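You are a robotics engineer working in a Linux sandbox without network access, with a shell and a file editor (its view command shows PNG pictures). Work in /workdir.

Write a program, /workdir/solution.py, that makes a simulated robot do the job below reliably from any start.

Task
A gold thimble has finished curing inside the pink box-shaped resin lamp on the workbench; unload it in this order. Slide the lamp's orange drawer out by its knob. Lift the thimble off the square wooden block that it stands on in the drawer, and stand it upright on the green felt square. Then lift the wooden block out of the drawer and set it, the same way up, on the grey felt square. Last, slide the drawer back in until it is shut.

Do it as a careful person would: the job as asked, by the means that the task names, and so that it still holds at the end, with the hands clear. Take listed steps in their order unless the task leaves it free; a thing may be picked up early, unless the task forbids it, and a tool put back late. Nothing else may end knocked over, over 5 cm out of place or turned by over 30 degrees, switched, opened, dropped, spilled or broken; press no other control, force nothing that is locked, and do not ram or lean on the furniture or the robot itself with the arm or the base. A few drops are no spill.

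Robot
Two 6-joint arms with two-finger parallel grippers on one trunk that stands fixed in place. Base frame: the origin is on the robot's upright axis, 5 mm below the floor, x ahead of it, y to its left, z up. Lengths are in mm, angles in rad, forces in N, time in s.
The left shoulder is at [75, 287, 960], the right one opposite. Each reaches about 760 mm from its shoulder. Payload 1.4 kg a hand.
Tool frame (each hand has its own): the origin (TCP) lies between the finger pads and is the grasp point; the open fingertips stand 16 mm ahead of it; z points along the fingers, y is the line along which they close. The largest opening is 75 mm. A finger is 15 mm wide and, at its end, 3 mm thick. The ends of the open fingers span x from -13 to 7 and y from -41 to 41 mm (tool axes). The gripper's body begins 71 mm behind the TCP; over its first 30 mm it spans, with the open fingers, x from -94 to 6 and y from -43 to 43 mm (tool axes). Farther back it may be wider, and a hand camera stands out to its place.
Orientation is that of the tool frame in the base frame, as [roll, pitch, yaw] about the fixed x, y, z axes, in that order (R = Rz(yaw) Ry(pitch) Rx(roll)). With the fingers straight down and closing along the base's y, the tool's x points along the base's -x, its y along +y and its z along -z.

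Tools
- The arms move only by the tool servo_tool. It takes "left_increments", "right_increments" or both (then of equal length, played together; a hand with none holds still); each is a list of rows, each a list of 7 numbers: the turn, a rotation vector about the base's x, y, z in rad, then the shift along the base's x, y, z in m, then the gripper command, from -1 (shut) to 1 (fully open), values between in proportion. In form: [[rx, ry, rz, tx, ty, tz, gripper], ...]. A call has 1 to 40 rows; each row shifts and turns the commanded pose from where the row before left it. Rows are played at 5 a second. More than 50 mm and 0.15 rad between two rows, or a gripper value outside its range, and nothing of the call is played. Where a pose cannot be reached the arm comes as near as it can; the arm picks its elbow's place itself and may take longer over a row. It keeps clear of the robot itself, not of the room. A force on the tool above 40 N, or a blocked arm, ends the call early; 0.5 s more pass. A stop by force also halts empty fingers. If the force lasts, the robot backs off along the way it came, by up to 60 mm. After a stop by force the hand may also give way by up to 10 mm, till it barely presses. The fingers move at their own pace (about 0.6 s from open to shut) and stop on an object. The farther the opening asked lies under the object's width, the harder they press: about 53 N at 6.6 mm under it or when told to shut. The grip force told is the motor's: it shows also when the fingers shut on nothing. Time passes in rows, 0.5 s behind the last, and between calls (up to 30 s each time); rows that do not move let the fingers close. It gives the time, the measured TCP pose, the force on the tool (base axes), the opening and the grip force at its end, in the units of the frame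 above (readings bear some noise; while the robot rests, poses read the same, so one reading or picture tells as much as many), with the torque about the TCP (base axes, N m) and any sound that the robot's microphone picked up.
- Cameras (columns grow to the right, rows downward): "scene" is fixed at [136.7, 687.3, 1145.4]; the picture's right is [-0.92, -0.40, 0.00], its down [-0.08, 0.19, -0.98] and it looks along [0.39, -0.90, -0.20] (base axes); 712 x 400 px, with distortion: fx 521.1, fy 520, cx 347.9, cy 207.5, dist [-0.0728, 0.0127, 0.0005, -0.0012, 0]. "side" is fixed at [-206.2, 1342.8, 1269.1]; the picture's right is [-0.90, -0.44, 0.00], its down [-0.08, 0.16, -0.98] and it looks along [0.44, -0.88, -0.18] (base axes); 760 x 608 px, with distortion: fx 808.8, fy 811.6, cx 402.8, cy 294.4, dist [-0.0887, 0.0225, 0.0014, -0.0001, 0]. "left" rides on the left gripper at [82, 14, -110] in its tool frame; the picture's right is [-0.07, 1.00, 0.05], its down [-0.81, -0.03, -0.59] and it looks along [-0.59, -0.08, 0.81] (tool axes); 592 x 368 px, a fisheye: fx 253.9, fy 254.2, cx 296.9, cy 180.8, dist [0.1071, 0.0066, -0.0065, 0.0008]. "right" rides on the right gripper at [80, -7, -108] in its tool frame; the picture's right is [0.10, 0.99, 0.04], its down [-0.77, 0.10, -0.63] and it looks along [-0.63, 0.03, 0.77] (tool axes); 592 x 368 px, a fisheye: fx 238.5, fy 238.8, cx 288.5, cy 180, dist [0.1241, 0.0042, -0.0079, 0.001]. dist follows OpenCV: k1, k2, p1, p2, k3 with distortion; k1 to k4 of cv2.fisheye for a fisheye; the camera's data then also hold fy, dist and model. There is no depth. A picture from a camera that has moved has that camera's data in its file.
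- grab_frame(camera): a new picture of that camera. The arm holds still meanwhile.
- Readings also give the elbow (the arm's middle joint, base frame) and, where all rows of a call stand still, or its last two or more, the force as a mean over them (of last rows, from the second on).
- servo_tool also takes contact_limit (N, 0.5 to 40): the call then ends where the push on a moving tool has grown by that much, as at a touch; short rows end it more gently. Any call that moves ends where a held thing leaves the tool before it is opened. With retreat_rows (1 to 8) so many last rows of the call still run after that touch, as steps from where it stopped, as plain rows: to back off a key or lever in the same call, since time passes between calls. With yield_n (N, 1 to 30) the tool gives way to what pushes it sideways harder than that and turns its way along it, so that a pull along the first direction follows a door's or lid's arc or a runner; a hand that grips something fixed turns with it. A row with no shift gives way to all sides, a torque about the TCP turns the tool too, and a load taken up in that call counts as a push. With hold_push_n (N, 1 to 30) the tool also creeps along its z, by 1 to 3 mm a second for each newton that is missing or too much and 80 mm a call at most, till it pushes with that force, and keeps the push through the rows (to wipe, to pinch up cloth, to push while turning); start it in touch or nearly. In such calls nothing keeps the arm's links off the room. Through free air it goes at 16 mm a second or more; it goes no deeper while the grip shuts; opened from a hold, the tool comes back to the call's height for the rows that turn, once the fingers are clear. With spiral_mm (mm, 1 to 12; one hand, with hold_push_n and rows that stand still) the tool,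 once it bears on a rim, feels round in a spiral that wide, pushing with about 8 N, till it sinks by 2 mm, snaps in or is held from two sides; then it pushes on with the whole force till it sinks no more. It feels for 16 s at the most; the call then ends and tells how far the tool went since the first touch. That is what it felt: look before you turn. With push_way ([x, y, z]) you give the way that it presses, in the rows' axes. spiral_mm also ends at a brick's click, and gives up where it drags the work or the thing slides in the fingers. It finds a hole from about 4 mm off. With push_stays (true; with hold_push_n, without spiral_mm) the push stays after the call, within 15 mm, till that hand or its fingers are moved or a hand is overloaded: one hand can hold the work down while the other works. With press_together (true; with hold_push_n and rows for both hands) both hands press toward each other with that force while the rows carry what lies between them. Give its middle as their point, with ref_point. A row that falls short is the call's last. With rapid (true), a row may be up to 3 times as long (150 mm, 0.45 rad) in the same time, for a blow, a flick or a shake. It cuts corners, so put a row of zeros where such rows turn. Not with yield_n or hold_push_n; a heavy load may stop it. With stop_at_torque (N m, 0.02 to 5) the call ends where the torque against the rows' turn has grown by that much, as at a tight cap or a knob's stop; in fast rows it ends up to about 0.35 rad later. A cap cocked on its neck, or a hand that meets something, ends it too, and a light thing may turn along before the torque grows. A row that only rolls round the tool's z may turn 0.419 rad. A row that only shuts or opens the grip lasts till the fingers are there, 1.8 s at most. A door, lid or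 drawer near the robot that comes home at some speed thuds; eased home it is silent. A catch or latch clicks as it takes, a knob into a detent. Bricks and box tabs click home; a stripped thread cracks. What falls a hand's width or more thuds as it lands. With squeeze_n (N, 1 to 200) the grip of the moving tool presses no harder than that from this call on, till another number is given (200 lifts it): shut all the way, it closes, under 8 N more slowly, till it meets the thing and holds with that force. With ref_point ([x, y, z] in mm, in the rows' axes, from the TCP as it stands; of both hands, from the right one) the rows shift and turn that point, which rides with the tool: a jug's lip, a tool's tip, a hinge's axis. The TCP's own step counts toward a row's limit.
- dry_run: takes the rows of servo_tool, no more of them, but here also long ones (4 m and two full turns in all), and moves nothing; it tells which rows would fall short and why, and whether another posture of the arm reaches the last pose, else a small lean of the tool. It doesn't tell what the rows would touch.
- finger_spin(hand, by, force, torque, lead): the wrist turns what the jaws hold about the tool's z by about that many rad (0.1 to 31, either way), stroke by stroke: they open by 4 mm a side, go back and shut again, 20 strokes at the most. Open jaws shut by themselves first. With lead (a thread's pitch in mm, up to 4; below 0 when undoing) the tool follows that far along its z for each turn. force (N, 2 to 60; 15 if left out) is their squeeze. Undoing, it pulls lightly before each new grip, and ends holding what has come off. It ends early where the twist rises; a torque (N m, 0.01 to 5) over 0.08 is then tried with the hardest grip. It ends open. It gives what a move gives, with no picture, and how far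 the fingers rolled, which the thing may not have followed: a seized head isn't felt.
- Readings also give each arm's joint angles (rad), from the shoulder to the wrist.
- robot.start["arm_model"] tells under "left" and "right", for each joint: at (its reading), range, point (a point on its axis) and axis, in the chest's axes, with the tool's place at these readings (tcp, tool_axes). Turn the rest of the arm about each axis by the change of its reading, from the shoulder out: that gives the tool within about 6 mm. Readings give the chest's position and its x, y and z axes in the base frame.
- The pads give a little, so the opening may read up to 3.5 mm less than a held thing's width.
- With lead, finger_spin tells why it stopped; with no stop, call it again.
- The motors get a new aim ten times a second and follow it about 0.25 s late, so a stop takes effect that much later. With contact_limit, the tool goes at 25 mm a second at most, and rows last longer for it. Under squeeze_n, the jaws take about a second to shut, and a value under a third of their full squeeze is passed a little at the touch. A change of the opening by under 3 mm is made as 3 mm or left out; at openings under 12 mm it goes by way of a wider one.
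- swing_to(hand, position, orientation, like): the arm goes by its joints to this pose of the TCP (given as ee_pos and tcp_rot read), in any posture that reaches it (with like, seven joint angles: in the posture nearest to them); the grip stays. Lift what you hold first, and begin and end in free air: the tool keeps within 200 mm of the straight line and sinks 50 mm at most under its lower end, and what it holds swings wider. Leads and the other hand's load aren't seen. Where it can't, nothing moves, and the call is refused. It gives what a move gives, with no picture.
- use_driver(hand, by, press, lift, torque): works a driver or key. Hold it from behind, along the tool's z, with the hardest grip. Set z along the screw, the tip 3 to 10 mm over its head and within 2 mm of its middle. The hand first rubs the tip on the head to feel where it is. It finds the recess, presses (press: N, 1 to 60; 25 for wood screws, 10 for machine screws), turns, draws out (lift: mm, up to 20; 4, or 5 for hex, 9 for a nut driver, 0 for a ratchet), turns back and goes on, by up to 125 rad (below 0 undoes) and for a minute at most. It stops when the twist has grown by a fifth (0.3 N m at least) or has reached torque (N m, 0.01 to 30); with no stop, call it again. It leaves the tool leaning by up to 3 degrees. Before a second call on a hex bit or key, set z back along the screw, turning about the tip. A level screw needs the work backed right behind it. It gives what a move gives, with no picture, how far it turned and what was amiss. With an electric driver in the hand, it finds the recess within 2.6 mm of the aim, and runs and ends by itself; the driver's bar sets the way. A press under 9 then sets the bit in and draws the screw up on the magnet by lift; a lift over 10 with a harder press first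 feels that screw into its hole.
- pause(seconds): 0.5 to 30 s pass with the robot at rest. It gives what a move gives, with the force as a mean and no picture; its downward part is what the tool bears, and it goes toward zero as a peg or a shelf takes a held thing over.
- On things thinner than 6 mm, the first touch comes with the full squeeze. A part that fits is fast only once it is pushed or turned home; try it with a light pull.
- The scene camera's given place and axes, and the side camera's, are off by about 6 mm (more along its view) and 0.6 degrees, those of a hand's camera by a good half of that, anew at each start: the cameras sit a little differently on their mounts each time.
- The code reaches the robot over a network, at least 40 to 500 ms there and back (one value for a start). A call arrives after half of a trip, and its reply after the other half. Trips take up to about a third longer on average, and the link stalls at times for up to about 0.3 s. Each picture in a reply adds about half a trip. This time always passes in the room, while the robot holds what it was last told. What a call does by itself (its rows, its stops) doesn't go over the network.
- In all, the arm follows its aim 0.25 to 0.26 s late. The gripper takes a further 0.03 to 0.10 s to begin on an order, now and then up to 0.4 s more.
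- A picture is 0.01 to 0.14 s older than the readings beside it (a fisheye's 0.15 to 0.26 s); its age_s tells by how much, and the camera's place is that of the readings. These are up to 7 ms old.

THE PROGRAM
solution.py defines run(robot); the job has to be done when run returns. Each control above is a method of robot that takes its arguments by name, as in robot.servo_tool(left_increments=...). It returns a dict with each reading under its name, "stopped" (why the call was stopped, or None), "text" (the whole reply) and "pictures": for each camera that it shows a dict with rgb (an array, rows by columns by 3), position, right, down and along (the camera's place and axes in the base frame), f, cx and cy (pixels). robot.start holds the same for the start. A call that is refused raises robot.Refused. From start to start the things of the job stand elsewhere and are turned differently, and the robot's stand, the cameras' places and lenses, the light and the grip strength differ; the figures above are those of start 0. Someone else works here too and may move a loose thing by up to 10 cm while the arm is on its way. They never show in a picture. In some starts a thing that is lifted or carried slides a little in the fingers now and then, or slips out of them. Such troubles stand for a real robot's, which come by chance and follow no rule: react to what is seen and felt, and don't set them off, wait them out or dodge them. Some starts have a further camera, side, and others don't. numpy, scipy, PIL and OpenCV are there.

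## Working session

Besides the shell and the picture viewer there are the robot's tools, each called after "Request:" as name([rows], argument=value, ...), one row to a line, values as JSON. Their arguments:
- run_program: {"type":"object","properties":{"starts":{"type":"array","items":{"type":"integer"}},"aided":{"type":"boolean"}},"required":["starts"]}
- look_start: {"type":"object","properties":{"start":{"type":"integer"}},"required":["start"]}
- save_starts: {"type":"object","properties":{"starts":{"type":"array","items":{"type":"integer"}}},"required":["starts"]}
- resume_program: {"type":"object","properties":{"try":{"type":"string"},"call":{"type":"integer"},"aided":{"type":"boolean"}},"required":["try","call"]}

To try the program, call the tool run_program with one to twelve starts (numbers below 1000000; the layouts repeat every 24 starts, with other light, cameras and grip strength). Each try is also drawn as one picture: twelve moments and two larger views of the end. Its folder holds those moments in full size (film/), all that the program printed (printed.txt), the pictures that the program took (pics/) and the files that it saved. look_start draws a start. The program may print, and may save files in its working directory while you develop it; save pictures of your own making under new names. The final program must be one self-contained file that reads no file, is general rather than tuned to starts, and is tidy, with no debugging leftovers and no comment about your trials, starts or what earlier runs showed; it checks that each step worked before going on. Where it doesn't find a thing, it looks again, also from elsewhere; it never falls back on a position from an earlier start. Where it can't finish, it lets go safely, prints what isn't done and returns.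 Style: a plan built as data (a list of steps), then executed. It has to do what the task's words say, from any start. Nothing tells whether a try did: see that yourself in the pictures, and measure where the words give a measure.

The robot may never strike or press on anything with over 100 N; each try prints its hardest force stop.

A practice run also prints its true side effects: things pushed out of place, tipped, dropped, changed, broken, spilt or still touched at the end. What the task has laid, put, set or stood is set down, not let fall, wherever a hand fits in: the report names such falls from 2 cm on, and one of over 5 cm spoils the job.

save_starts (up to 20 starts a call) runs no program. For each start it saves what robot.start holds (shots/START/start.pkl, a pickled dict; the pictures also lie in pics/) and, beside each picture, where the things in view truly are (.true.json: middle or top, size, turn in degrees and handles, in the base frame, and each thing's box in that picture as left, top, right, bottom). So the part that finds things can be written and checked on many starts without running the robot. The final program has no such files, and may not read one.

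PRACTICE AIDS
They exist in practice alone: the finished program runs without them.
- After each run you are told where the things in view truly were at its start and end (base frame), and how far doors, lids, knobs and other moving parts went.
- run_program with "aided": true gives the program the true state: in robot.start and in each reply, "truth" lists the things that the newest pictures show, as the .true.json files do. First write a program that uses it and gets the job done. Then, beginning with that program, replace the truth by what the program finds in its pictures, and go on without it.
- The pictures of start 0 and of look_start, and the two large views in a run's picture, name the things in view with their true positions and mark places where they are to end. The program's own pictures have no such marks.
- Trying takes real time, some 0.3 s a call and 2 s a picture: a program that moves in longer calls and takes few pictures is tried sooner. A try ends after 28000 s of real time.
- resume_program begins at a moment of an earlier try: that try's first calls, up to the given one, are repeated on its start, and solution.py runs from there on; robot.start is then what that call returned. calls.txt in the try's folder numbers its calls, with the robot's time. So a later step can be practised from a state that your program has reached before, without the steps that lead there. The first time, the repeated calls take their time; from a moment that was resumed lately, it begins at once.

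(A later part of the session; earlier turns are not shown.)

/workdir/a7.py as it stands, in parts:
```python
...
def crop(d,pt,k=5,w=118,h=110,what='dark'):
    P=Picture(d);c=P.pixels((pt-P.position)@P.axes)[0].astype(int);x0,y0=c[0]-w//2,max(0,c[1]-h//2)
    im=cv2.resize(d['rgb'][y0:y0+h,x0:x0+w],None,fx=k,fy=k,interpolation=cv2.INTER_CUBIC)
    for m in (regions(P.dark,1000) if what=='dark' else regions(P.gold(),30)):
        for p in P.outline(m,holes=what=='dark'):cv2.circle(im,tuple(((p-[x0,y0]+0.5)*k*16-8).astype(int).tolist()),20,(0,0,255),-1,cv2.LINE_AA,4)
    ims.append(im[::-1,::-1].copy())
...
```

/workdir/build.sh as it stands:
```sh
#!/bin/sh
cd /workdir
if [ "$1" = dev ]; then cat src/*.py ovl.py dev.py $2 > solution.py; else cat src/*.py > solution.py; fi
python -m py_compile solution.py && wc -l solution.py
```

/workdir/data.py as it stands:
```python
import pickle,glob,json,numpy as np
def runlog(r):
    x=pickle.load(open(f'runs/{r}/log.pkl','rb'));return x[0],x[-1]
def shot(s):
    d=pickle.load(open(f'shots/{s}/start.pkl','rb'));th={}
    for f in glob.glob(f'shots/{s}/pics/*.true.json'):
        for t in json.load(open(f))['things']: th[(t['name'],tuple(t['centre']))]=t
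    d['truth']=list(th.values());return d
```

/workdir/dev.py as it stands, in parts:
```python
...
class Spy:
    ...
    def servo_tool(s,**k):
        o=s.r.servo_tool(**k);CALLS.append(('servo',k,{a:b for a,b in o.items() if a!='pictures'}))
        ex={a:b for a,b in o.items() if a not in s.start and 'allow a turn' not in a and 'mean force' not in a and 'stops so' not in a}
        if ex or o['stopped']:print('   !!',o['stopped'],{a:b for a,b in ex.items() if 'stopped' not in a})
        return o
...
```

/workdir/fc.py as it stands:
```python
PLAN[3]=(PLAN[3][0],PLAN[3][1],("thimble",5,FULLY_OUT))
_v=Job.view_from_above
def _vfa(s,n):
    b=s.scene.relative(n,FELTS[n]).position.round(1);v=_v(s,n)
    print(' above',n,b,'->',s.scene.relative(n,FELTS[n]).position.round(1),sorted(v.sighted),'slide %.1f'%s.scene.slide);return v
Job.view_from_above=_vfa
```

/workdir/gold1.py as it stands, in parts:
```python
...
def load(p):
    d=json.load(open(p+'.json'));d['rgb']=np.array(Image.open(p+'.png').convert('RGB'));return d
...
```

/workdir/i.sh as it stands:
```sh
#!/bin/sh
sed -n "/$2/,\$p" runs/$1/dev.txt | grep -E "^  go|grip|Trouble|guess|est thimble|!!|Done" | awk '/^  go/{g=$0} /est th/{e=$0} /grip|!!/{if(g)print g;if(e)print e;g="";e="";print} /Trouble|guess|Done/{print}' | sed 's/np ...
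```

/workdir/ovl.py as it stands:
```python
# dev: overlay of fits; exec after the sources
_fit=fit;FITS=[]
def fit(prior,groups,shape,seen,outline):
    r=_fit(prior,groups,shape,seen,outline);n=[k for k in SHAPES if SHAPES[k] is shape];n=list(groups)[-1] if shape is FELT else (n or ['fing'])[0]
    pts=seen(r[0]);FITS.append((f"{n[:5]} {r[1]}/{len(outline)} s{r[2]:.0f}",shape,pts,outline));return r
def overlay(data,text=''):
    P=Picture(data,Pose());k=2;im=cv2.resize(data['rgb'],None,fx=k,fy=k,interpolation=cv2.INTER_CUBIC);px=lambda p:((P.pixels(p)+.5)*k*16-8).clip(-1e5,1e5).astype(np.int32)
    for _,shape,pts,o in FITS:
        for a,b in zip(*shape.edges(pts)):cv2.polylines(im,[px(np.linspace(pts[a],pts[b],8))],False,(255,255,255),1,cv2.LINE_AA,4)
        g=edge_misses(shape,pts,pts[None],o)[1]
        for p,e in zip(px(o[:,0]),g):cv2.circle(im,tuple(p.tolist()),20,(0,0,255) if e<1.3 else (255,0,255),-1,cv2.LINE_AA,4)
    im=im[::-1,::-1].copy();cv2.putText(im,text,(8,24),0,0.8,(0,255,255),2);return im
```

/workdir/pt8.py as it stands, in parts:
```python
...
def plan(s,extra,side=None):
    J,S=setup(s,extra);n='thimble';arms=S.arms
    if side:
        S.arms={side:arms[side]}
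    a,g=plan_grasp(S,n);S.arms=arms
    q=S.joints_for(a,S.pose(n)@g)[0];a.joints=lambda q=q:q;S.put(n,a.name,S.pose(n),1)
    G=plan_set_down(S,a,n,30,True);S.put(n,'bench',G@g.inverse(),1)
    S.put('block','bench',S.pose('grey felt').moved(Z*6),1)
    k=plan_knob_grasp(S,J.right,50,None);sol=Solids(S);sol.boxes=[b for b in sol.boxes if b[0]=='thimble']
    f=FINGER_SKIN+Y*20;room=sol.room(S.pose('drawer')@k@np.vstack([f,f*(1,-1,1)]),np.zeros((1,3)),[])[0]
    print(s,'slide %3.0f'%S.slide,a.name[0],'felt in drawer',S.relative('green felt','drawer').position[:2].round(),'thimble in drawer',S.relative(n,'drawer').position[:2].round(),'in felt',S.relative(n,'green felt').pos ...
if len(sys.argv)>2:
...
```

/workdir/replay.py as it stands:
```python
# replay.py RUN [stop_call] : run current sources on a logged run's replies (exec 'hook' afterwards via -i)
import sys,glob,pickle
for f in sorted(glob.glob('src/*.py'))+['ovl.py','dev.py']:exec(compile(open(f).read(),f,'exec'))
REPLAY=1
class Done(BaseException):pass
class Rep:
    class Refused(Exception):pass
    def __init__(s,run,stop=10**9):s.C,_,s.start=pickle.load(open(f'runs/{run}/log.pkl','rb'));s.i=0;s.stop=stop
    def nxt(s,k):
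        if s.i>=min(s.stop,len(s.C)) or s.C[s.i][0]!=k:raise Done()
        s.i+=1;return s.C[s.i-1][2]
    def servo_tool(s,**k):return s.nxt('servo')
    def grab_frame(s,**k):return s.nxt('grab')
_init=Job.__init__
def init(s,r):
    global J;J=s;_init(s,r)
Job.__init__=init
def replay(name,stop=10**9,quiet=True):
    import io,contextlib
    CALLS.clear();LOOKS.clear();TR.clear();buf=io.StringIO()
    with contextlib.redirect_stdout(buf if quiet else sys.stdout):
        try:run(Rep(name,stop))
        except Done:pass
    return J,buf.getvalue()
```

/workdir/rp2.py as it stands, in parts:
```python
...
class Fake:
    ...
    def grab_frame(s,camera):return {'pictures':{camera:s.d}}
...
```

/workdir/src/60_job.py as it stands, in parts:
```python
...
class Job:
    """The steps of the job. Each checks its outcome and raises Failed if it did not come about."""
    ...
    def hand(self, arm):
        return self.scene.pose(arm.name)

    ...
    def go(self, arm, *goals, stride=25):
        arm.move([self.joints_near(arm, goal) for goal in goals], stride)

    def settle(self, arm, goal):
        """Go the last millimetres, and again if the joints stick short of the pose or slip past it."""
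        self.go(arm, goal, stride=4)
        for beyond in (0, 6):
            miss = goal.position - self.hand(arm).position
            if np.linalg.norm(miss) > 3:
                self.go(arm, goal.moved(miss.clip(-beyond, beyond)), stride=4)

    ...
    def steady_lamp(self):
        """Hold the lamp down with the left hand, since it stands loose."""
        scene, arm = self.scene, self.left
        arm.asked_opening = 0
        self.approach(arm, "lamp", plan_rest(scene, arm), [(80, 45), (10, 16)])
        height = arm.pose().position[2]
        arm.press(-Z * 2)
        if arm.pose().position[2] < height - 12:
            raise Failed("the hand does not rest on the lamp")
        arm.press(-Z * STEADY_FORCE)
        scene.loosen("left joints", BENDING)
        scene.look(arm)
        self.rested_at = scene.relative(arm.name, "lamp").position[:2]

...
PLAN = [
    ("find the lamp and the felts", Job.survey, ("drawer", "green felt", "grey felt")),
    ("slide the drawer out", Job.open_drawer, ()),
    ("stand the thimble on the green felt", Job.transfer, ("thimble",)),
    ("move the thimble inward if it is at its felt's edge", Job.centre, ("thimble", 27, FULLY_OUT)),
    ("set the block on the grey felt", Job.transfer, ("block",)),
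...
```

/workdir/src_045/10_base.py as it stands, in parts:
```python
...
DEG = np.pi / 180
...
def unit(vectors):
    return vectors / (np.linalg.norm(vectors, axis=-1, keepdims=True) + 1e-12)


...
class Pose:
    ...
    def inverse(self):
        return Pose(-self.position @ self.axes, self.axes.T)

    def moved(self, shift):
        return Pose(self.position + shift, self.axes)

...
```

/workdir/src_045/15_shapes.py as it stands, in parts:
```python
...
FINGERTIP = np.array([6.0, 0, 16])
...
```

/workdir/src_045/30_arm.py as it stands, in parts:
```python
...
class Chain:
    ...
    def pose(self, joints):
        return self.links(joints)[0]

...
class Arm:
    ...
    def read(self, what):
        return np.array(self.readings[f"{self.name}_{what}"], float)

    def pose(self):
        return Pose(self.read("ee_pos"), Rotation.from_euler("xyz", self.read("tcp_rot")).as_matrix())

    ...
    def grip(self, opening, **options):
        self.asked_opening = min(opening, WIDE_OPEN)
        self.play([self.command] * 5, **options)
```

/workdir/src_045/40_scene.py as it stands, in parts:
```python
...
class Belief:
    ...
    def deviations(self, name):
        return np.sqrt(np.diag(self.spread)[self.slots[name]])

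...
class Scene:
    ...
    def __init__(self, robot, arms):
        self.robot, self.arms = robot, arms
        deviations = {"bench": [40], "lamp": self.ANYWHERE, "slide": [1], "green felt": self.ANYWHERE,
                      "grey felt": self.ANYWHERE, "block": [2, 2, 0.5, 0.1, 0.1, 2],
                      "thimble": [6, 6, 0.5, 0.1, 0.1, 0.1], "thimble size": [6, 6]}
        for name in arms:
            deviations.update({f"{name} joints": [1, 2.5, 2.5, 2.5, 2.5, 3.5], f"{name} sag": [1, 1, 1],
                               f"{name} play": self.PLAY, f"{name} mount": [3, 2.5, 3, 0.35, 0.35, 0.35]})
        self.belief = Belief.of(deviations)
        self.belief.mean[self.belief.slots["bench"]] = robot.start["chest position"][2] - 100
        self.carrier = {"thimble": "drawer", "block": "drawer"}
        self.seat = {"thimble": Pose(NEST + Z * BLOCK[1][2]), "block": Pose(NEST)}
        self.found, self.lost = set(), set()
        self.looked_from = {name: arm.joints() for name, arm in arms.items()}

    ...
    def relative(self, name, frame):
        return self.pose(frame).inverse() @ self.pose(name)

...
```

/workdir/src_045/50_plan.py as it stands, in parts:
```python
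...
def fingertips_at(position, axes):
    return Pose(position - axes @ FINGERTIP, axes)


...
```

```bash
cd /workdir && sed -n 72,112p runs/046_start9619/dev.txt | sed 's/np.float64//g' | cut -c1-170; ls runs/046_start9619/pics | grep png | sed -n 29,33p | tr '\n' ' '; python - <<'E'
from PIL import Image, ImageDraw
import os
d='runs/046_start9619/pics/'
a=sorted(f[:-4] for f in os.listdir(d) if f.endswith('png'))
n=[a[31],'083_left','086_left','088_left','092_left','103_left']
W=Image.new('RGB',(500*3,340*2))
for i,k in enumerate(n):
    im=Image.open(d+k+'.png').convert('RGB').crop((171,40,421,210)).resize((500,340),3);ImageDraw.Draw(im).text((4,4),k,fill='white');W.paste(im,(500*(i%3),340*(i//3)))
W.save('m.png')
E
```

```text
  go r t65 [ 379. -385. 1057.] pitch 28 yaw -7 err [-1.   0.  -2.1] [0.1 0.3 0.1] F [-3.8  1.9 -4. ] w 74.9
  go l t68 [ 602.   44. 1015.] pitch 48 yaw -24 err [-2.2  0.3 -1.9] [ 0.4 -0.1 -0.1] F [-10.9   6.3  -5.7] w 39.5
  go l t69 [ 602.   44. 1002.] pitch 48 yaw -24 err [-0.3  1.  -5.8] [0.1 0.6 0.1] F [ 1.8 -1.8  1.4] w 39.5
  L25 l | fing 107/178 s1, drawe 130/151 s0, green 22/36 s0, lamp 44/63 s4, thimb 34/34 s1, block 31/36 s4 B0.38 | jump block 4.3 drawe 2.3 green 2.1 lamp 1.7 thimb 0.7 |
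       true slide 91.4 lamp [661.8  26.1 902. ] 6.3 imble [646.0, 25.0] z37 t0 block [646.0, 25.0] z13 t0
  go l t70 [630.  32. 963.] pitch 47 yaw -24 err [-1.6  0.5 -1.4] [-0.   0.1 -0. ] F [-14.6   7.5  -4.1] w 39.5
  L26 l | fing 115/207 s0, drawe 162/202 s1, green 35/60 s1, lamp 56/64 s4, thimb 41/41 s1, block 31/38 s1 B0.33 | jump block 0.7 drawe 0.3 green 0.6 lamp 1.0 thimb 0.7 |
       true slide 91.4 lamp [661.8  26.1 902. ] 6.3 imble [646.0, 25.0] z37 t0 block [646.0, 25.0] z13 t0
  go l t73 [638.  28. 934.] pitch 47 yaw -24 err [ 1.9 -0.7  3.9] [-0.1 -0.4 -0. ] F [-2.2  1.1  1.3] w 39.5
  L27 l | fing 81/185 s0, drawe 205/253 s3, green 50/75 s3, lamp 56/64 s5, thimb 8/14 s0 B0.24 | jump drawe 1.8 green 1.7 lamp 1.3 | slide 88.7 lamp [656.5  18.6   6.5]
       true slide 91.4 lamp [661.8  26.1 902. ] 6.3 imble [646.0, 25.0] z37 t0 block [646.0, 25.0] z13 t0
  go l t75 [639.  27. 926.] pitch 48 yaw -24 err [-1.6  0.1 -2.9] [0.3 0.3 0. ] F [ 4.1 -2.1  0.7] w 39.5
  go l t76 [639.  27. 926.] pitch 48 yaw -24 err [ 3.2 -0.8  6.5] [-0.3 -0.9 -0. ] F [12.2 -6.2  2. ] w 39.5
  go l t77 [636.  28. 920.] pitch 48 yaw -24 err [ 2.  -2.1  2.8] [-0.4 -0.7 -0.2] F [12.5 -5.7  2.4] w 39.5
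   !! stopped in row 3 (left hand): the held thing left the tool; the commanded pose is now the measured one {}
Trouble with 'stand the thimble on the green felt': stopped in row 3 (left hand): the held thing left the tool; the commanded pose is now the measured one
  go r t83 [ 387. -232. 1056.] pitch 33 yaw 36 err [-2.5  3.7 -1.6] [0.2 0.2 0.4] F [-0.7 -1.3 -1. ] w 74.9
  L28 r | fing 136/206 s1, drawe 76/80 s1, green 32/38 s1, grey  38/39 s0 B0.26 | jump drawe 6.2 green 5.0 grey  5.8 | slide 89.5 lamp [656.6  19.1   6.3]
       true slide 91.1 lamp [661.5  26.1 902. ] 6.3 imble [671.0, 15.0] z37 t0 block [647.0, 25.0] z13 t0
  grip l ((19.0),) None 0.1 moved [ 0.1  0.2 -0.1]
  go l t87 [624.  33. 957.] pitch 48 yaw -24 err [-0.   1.  -3.8] [ 0.1  0.3 -0. ] F [ 8.1 -4.7  0.9] w 18.9
  go l t90 [ 379.  244. 1059.] pitch 29 yaw -33 err [-0.8  1.2  0.6] [ 0.1  0.  -0.1] F [ 2.3 -0.6  1.2] w 74.9
  L29 l | fing 150/211 s0, drawe 62/67 s0, green 35/38 s0, grey  85/86 s2, lamp 10/13 s0, block 16/19 s0 B0.34 | jump block 4.2 drawe 4.2 green 4.7 grey  3.4 | slide 89.3
       true slide 91.1 lamp [661.5  26.1 902. ] 6.3 imble [671.0, 15.0] z37 t0 block [647.0, 25.0] z13 t0
  go l t94 [ 563.   65. 1000.] pitch 34 yaw -23 err [1.6 0.7 2.2] [ 0.2 -0.1 -0.1] F [-10.    5.2  -5.3] w 74.9
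  L30 l | fing 135/212 s0, drawe 143/167 s2, green 72/91 s6, lamp 27/29 s2, block 32/33 s1 B0.38 | jump block 6.0 drawe 7.0 green 7.2 lamp 6.9 | slide 87.4 lamp [656.3  1
       true slide 91.1 lamp [661.5  26.1 902. ] 6.3 imble [671.0, 15.0] z37 t0 block [647.0, 25.0] z13 t0
    guess thimble 0 0.80 up 0.80 [705.7 -16.7  13. ]
  go l t97 [572.  70. 991.] pitch 32 yaw -41 err [-0.1  1.6 -2.6] [0.  0.4 0.1] F [-4.6  1.2 -3.8] w 74.9
  L31 l | fing 145/192 s0, drawe 55/124 s2, drawe 28/124 s0, green 83/105 s2, lamp 32/35 s2, block 49/55 s0 B0.45 | jump block 3.6 green 3.2 lamp 3.3 | slide 87.4 lamp [6
       true slide 91.1 lamp [661.5  26.1 902. ] 6.3 imble [671.0, 15.0] z37 t0 block [647.0, 25.0] z13 t0
    guess thimble 0 0.00 up 0.00 None
  go l t101 [ 378.  246. 1056.] pitch 30 yaw -32 err [ 1.1 -0.2  0.1] [ 0.1  0.1 -0. ] F [4.4 0.5 4.1] w 74.9
  go l t102 [ 378.  246. 1056.] pitch 30 yaw -32 err [ 0.5 -0.1 -0.7] [0.1 0.3 0. ] F [ 4.  -0.7  2.4] w 74.9
  L32 l | fing 151/222 s0, drawe 68/72 s1, green 34/40 s0, grey  85/86 s2, lamp 10/15 s0, block 14/19 s0 B0.35 | jump block 6.5 drawe 6.5 green 5.7 grey  5.0 | slide 87.4
       true slide 91.1 lamp [661.5  26.1 902. ] 6.3 imble [671.0, 15.0] z37 t0 block [647.0, 25.0] z13 t0
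    guess thimble 0 0.00 up 0.00 None
  go l t103 [ 375.  247. 1054.] pitch 29 yaw -32 err [ 0.4  1.  -0. ] [ 0.2 -0.   0.4] F [ 3.6 -0.5  1. ] w 74.9
  go r t104 [ 386. -229. 1054.] pitch 33 yaw 38 err [-1.   1.2 -3. ] [0.2 0.4 0.2] F [-3.   0.8 -3.4] w 74.9
  L33 r | fing 160/209 s1, drawe 80/85 s0, green 34/37 s1, grey  33/34 s0, block 9/14 s0 B0.32 | jump drawe 1.3 green 2.3 grey  2.2 | slide 87.4 lamp [656.   16.6   6.1]
       true slide 91.1 lamp [661.5  26.1 902. ] 6.3 imble [671.0, 15.0] z37 t0 block [647.0, 25.0] z13 t0
061_left.png 066_left.png 068_left.png 070_left.png 078_right.png 
```

View /workdir/m.png

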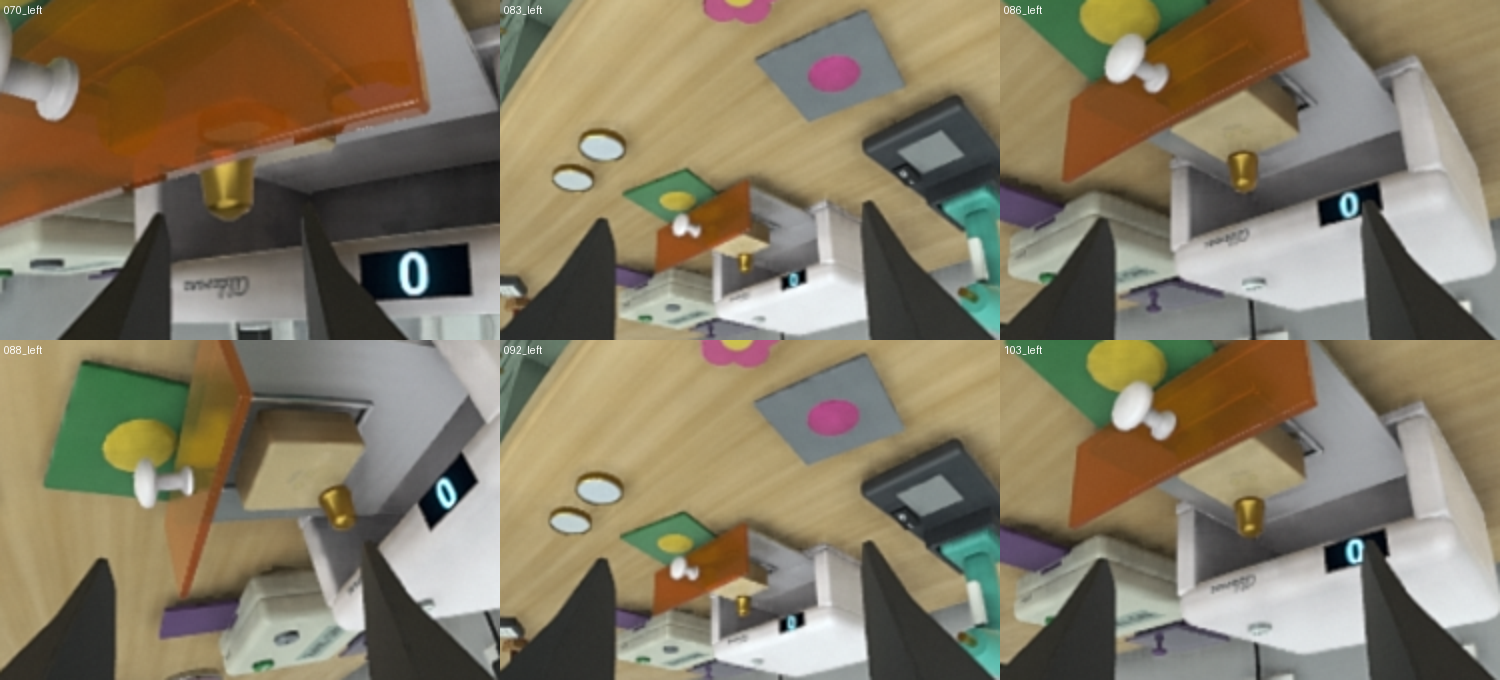

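```bash
cd /workdir; python - <<'E'
import pickle,numpy as np
for s in (9619,3019,7219):
    C,_,st=pickle.load(open(f'runs/046_start{s}/log.pkl','rb'))
    for i,c in enumerate(C):
        if c[0]=='servo' and c[1].get('squeeze_n')==20:
            for j in (i,i+1):
                r=C[j][2];print(s,j,r['time'],r['left_ee_pos'],r['left_grip_width'],r['left_finger_force'],r['left_ft_force'],len(C[j][1].get('left_increments',[])),(r['stopped'] or '')[:30])
            break
E
cat rp2.py | head -40; grep -n "guesses\|examine" dev.py | cut -c1-200
```

```text
9619 62 80.7 [637.7, 26.3, 922.1] 0.0 26.4 [3.8, -2.1, 1.8] 5 stopped in row 3 (left hand): 
9619 63 83.2 [637.7, 26.4, 922.2] 0.0 25.7 [3.2, -1.1, 0.3] 0 
3019 60 74.4 [641.0, 27.4, 921.6] 16.4 15.8 [-5.2, 2.3, 0.0] 5 
3019 61 75.8 [639.8, 28.3, 956.0] 16.4 16.7 [-10.2, 4.2, -2.7] 4 
7219 63 90.4 [639.7, 27.8, 921.5] 16.4 16.0 [0.5, -0.6, 0.3] 5 
7219 64 92.0 [639.2, 27.4, 957.7] 16.4 15.7 [-14.0, 5.6, -3.6] 4 
# replay saved pictures of a clean try (arm readings rebuilt from the cameras' places)
import sys,time
from data import *
from PIL import Image
for f in sorted(glob.glob('src/[1-6]*.py')):exec(compile(open(f).read(),f,'exec'))
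np.set_printoptions(linewidth=220,suppress=True,precision=1)
class Fake:
    def __init__(s,run,start):
        s.run=run;s.start=shot(start);s.J=Job(s);s.mounts={n:Picture(s.start['pictures'][n],a.pose()).mount for n,a in s.J.scene.arms.items()}
    def at(s,n):
        p=glob.glob(f'runs/{s.run}/pics/{n:03d}_*.png')[0];name=p.split('_')[-1][:-4];d=json.load(open(p[:-4]+'.json'));d['rgb']=np.array(Image.open(p).convert('RGB'));s.d=d
        a=s.J.scene.arms[name];t=Picture(d,Pose()).mount@s.mounts[name].inverse();q=np.zeros(7);q[a.chain.used]=a.chain.solve(t)[0]
        a.readings.update({f'{name}_ee_pos':t.position,f'{name}_tcp_rot':Rotation.from_matrix(t.axes).as_euler('xyz'),f'{name}_joint angles':q});return a
    def grab_frame(s,camera):return {'pictures':{camera:s.d}}
    def look(s,n):return s.J.scene.look(s.at(n))
def desc(S,p):
    l=S.pose('drawer').inverse()@p;return f"{l.position} yaw {(heading(l.axes[:,0])+45)%90-45:.0f} tilt {np.arccos(min(1,l.axes[2,2]))/DEG:.0f}"
def prep(run,start,pre):
    F=Fake(run,start);S=F.J.scene;F.look(2);F.look(5);S.belief=S.belief.reset('slide',101,3);S.put('thimble','bench',S.pose('green felt').moved(6*Z),[4,4,2,2,2,4])
    for n in pre[:-1]:F.look(n)
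    print('before',desc(S,S.pose('block')),'slide',S.slide);S.lost.add('block');S.put('block','bench',S.pose('block').moved(Z*30),1);F.look(pre[-1]);return F,S
if __name__=='__main__':
  for run,start,pre,ex in(('037_start456790',456790,(83,88,91,106),(108,111,113)),('037_start71234',71234,(103,),(106,108,111))):
    F,S=prep(run,start,pre);it=iter(ex);J=F.J;J.park=lambda *a:0;J.look_down=lambda *a:F.look(next(it))
    g0=View.guesses
    def g(V,*a):
        r=g0(V,*a);print('  view',sorted(V.sighted),'%.2f'%r[0][0],desc(S,r[0][1]));return r
    View.guesses=g;print(J.examine('block',S.pose('block').position),desc(S,S.pose('block')),S.carrier,'slide',S.slide);View.guesses=g0
    try:a,gr=plan_grasp(S,'block');print(a.name)
    except Failed as e:print(e)
34:_gs=View.guesses
37:View.guesses=gs
```

```bash
cd /workdir && cat > q1.py <<'E'
exec(open('replay.py').read())
np.set_printoptions(precision=1,suppress=True,linewidth=200)
for s,k in ((9619,62),(3019,60),(7219,63)):
    J,out=replay(f'046_start{s}',k);S=J.scene
    h=S.pose('left');t=S.pose('thimble');tip=h@FINGERTIP;ah=unit(np.cross(h.axes[:,1],Z))
    print(s,'thimble in drawer',S.relative('thimble','drawer').position,'block',S.relative('block','drawer').position,'size',S.belief['thimble size'],'sd',S.belief.deviations('thimble')[:3],'tip ahead %.1f up %.1f'%((tip-t.position)@ah,(tip-t.position)[2]),'tip in drawer',S.pose('drawer').inverse()@tip)
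    print('   mount',S.belief['left mount'],'sd',S.belief.deviations('left mount'),'right',S.belief['right mount'],'joints',S.belief['left joints'])
    T=[t for t in pickle.load(open(f'runs/046_start{s}/log.pkl','rb'))[0][k-4][2].get('truth',[]) if t['name']=='thimble']
    for j in range(k,k-8,-1):
        T=[t for t in Rep(f'046_start{s}').C[j][2].get('truth',[]) if t['name']=='thimble']
        if T:print('   ',T[0]);break
E
python q1.py 2>&1 | cut -c1-260
```

```text
9619 thimble in drawer [74.7  1.3 37.1] block [72.1  1.4 12.8] size [ -9.8 -10. ] sd [0.9 0.8 0.4] tip ahead 0.8 up 1.4 tip in drawer [74.5 -0.6 38.5]
   mount [-3.6  1.6  5.7 -0.2  0.1  0.1] sd [0.5 0.6 0.5 0.2 0.3 0.2] right [-5.6  1.2  7.3 -0.2  0.1 -0.2] joints [ 0.5 -0.   1.6 -2.3 -0.8 -0.8]
    {'name': 'thimble', 'centre': [671.0, 15.0, 914.0], 'size': [18.0, 17.0, 21.0], 'yaw': -125.0, 'tilt': 0, 'foot_top_z': [904.0, 925.0]}
3019 thimble in drawer [74.5  1.4 37. ] block [72.4  1.4 12.7] size [ -9.  -10.2] sd [1.  0.8 0.4] tip ahead 1.1 up 5.7 tip in drawer [75.2  0.5 42.7]
   mount [-0.7 -4.  -2.2  0.1  0.2  0.2] sd [0.5 0.7 0.6 0.2 0.3 0.3] right [  6.   -1.9 -10.1  -0.2  -0.   -0.1] joints [ 0.1  0.2  2.2 -3.2 -0.7 -0.3]
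    {'name': 'thimble', 'centre': [647.0, 26.0, 914.0], 'size': [18.0, 17.0, 21.0], 'yaw': -86.0, 'tilt': 0, 'foot_top_z': [904.0, 925.0]}
7219 thimble in drawer [74.4  1.5 37. ] block [73.3  1.1 12.5] size [ -9.7 -11.1] sd [1.  0.8 0.4] tip ahead 1.5 up 4.0 tip in drawer [75.7  0.7 41. ]
   mount [-1.7 -0.3 -2.4 -0.   0.2  0.3] sd [0.5 0.6 0.5 0.2 0.3 0.2] right [ 0.8 -2.8  5.1 -0.   0.1  0.3] joints [ 0.4  1.2  0.3 -1.8 -1.  -0.9]
    {'name': 'thimble', 'centre': [646.0, 25.0, 914.0], 'size': [18.0, 17.0, 21.0], 'yaw': -84.0, 'tilt': 1, 'foot_top_z': [904.0, 925.0]}
```

```bash
cd /workdir && sed -n 59,64p runs/046_start9619/calls.txt; echo; sed -n 58,66p runs/045_start9619/calls.txt; cat > solution.py <<'E'
import numpy as np
from scipy.spatial.transform import Rotation as Ro
def run(robot):
    r=robot.start;R=Ro.from_euler('xyz',r['left_tcp_rot']).as_matrix();ah=np.cross(R[:,1],[0,0,1]);ah/=np.linalg.norm(ah)
    tip=lambda r:np.array(r['left_ee_pos'])+Ro.from_euler('xyz',r['left_tcp_rot']).as_matrix()@[6,0,16]
    p0=tip(r)
    def mv(d,g=0,n=4,**k):return robot.servo_tool(left_increments=[[0,0,0,*(np.array(d)/n/1000),g]]*n,**k)
    for want in (5,10,14,7,3,0,-3,-6):
        for _ in range(5):
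            m=p0+ah*want+[0,0,1.5]-tip(r)
            if np.linalg.norm(m)<1.3:break
            r=mv(m*0.9)
        r=mv([0,0,0],-1,9,squeeze_n=6)
        t=[t['centre'] for t in robot.grab_frame(camera='left').get('truth',[]) if t['name']=='thimble']
        d=tip(r)-p0;print('ahead %.1f up %.1f width %.1f'%(d@ah,d[2],r['left_grip_width']),t,r['stopped'])
        r=mv([0,0,0],0,3)
E
```

```text
59 73.0 s grab_frame
60 74.8 s servo_tool
61 75.7 s servo_tool
62 77.2 s servo_tool
63 80.7 s servo_tool
64 83.2 s servo_tool

58 72.9 s servo_tool
59 73.1 s grab_frame
60 74.7 s servo_tool
61 78.0 s servo_tool
62 80.4 s servo_tool
63 80.6 s grab_frame
64 82.8 s servo_tool
65 84.3 s servo_tool
66 87.6 s servo_tool
```

Request:
resume_program(try="046_start9619", call=62, aided=true)

```text
start 9619: the program ran to its end; ended at 180 s after 59 calls; force stops 0; side effects: print block was dragged, not carried; picture: runs/047_start9619/film.png
truly, at the start (base frame, mm): resin lamp tray middle [731.0, 35.0, 886.0], slid to 0.0 (shut 0.0, open 105.0); felt patch middle [574.0, 8.0, 870.0], turned -10.0 degrees; printing block middle [737.0, 35.0, 892.0], turned -83.0 degrees; felt patch middle [521.0, 218.0, 870.0], turned -96.0 degrees; felt flower middle [428.0, 210.0, 869.0], turned -82.0 degrees; resin pendant middle [477.0, -32.0, 870.0], turned -84.0 degrees; wooden tag middle [411.0, 374.0, 869.0], turned -107.0 degrees; resin pendant middle [467.0, 29.0, 870.0], turned -132.0 degrees; glue gun dock power switch middle [645.0, 216.0, 891.0], turned to -10.0 degrees (shut -10.0, open 10.0); glue gun trigger middle [692.0, 252.0, 966.0], slid to -0.0 (shut 0.0, open 9.0); tape cassette middle [567.0, -362.0, 875.0], turned -48.0 degrees; leather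 patch middle [392.0, 579.0, 869.0], turned -83.0 degrees; glue gun dock middle [687.0, 251.0, 887.0], turned -83.0 degrees
truly, at the end (base frame, mm): resin lamp tray middle [642.0, 25.0, 886.0], slid to 90.3 (shut 0.0, open 105.0); thimble middle [669.0, 15.0, 914.0], turned -53.0 degrees; felt patch middle [574.0, 8.0, 870.0], turned -10.0 degrees; printing block middle [649.0, 24.0, 892.0], turned -84.0 degrees; felt patch middle [521.0, 218.0, 870.0], turned -96.0 degrees; resin lamp start key middle [733.0, -15.0, 958.0], slid to -0.0 (shut 0.0, open 3.0); resin lamp middle [767.0, 39.0, 912.0], turned -83.0 degrees; resin pendant middle [467.0, 29.0, 870.0], turned -132.0 degrees; resin pendant middle [477.0, -32.0, 870.0], turned -84.0 degrees; glue gun dock power switch middle [645.0, 216.0, 891.0], turned to -10.0 degrees (shut -10.0, open 10.0); label printer text key middle [719.0, -153.0, 918.0], slid to -0.0 (shut 0.0, open 3.0); glue gun dock middle [687.0, 251.0, 887.0], turned -83.0 degrees; glue gun trigger middle [692.0, 252.0, 966.0], slid to -0.0 (shut 0.0, open 9.0); glue gun middle [717.0, 255.0, 956.0], turned -83.0 degrees; chipboard tag middle [531.0, -441.0, 868.0], turned -75.0 degrees; label printer middle [760.0, -183.0, 893.0], turned -83.0 degrees
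truly, parts that move: resin lamp tray slides from 0 (shut) to 105 (open) mm: 0 at the start, 0 to 102.8 on the way, 90.3 at the end; glue gun dock power switch turns from -10 (shut) to 10 (open) degrees: -10 at the start, -10 to -10 on the way, -10 at the end; glue gun trigger slides from 0 (shut) to 9 (open) mm: -0 at the start, -0 to -0 on the way, -0 at the end; embosser crank turns from 0 (shut) to 1080 (open) degrees: 0 at the start, 0 to 0 on the way, 0 at the end; embosser roller turns from 0 (shut) to 360 (open) degrees: 0 at the start, 0 to 0 on the way, 0 at the end; label printer print key slides from 0 (shut) to 3 (open) mm: -0 at the start, -0 to -0 on the way, -0 at the end; resin lamp start key slides from 0 (shut) to 3 (open) mm: -0 at the start, -0 to -0 on the way, -0 at the end; label printer text key slides from 0 (shut) to 3 (open) mm: -0 at the start, -0 to -0 on the way, -0 at the end
ahead 8.4 up -0.8 width 14.3 [] None
ahead 10.9 up 0.4 width 13.6 [] None
ahead 13.2 up 1.4 width 12.2 [[645.0, 25.0, 914.0]] None
ahead 2.4 up -0.0 width 15.7 [] None
ahead 4.9 up 3.9 width 13.6 [[644.0, 25.0, 914.0]] None
ahead 0.6 up 7.6 width 13.6 [[644.0, 25.0, 914.0]] None
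ahead -3.8 up 7.3 width 0.0 [[669.0, 15.0, 914.0]] None
ahead -4.8 up 0.4 width 0.0 [] None
```

```bash
cd /workdir && cat > sc.py <<'E'
_co=Job.close_on
def _scan(s,arm,name):
    if name!='thimble':return _co(s,arm,name)
    S=s.scene;h=s.hand(arm);ah=unit(np.cross(h.axes[:,1],Z));t=S.pose(name).position;o=['SCAN %s pitch %.0f size %s:'%(arm.name,np.arccos(-h.axes[2,2])/DEG,S.belief['thimble size'].round())]
    for d in (5,9,13,1,-2,-5,-8,-11):
        g=fingertips_at(t+ah*d+Z*4.5,h.axes)
        s.go(arm,g.moved(Z*14-ah*4),stride=6);s.settle(arm,g);e=s.hand(arm)@FINGERTIP-t
        try:arm.grip(0,squeeze_n=20)
        except Failed:pass
        w=arm.read('grip_width');o.append('%.0f/%.0f=%.1f'%(e@ah,e[2],w))
        if w<5:break
        arm.grip(40)
    print(*o);open('scan.txt','w').write(' '.join(o)+'\n');arm.grip(40)
Job.close_on=_scan
PLAN[2:]=[('scan',Job.grasp,('thimble',))]
E
./build.sh dev sc.py
```

```text
1562 solution.py
```

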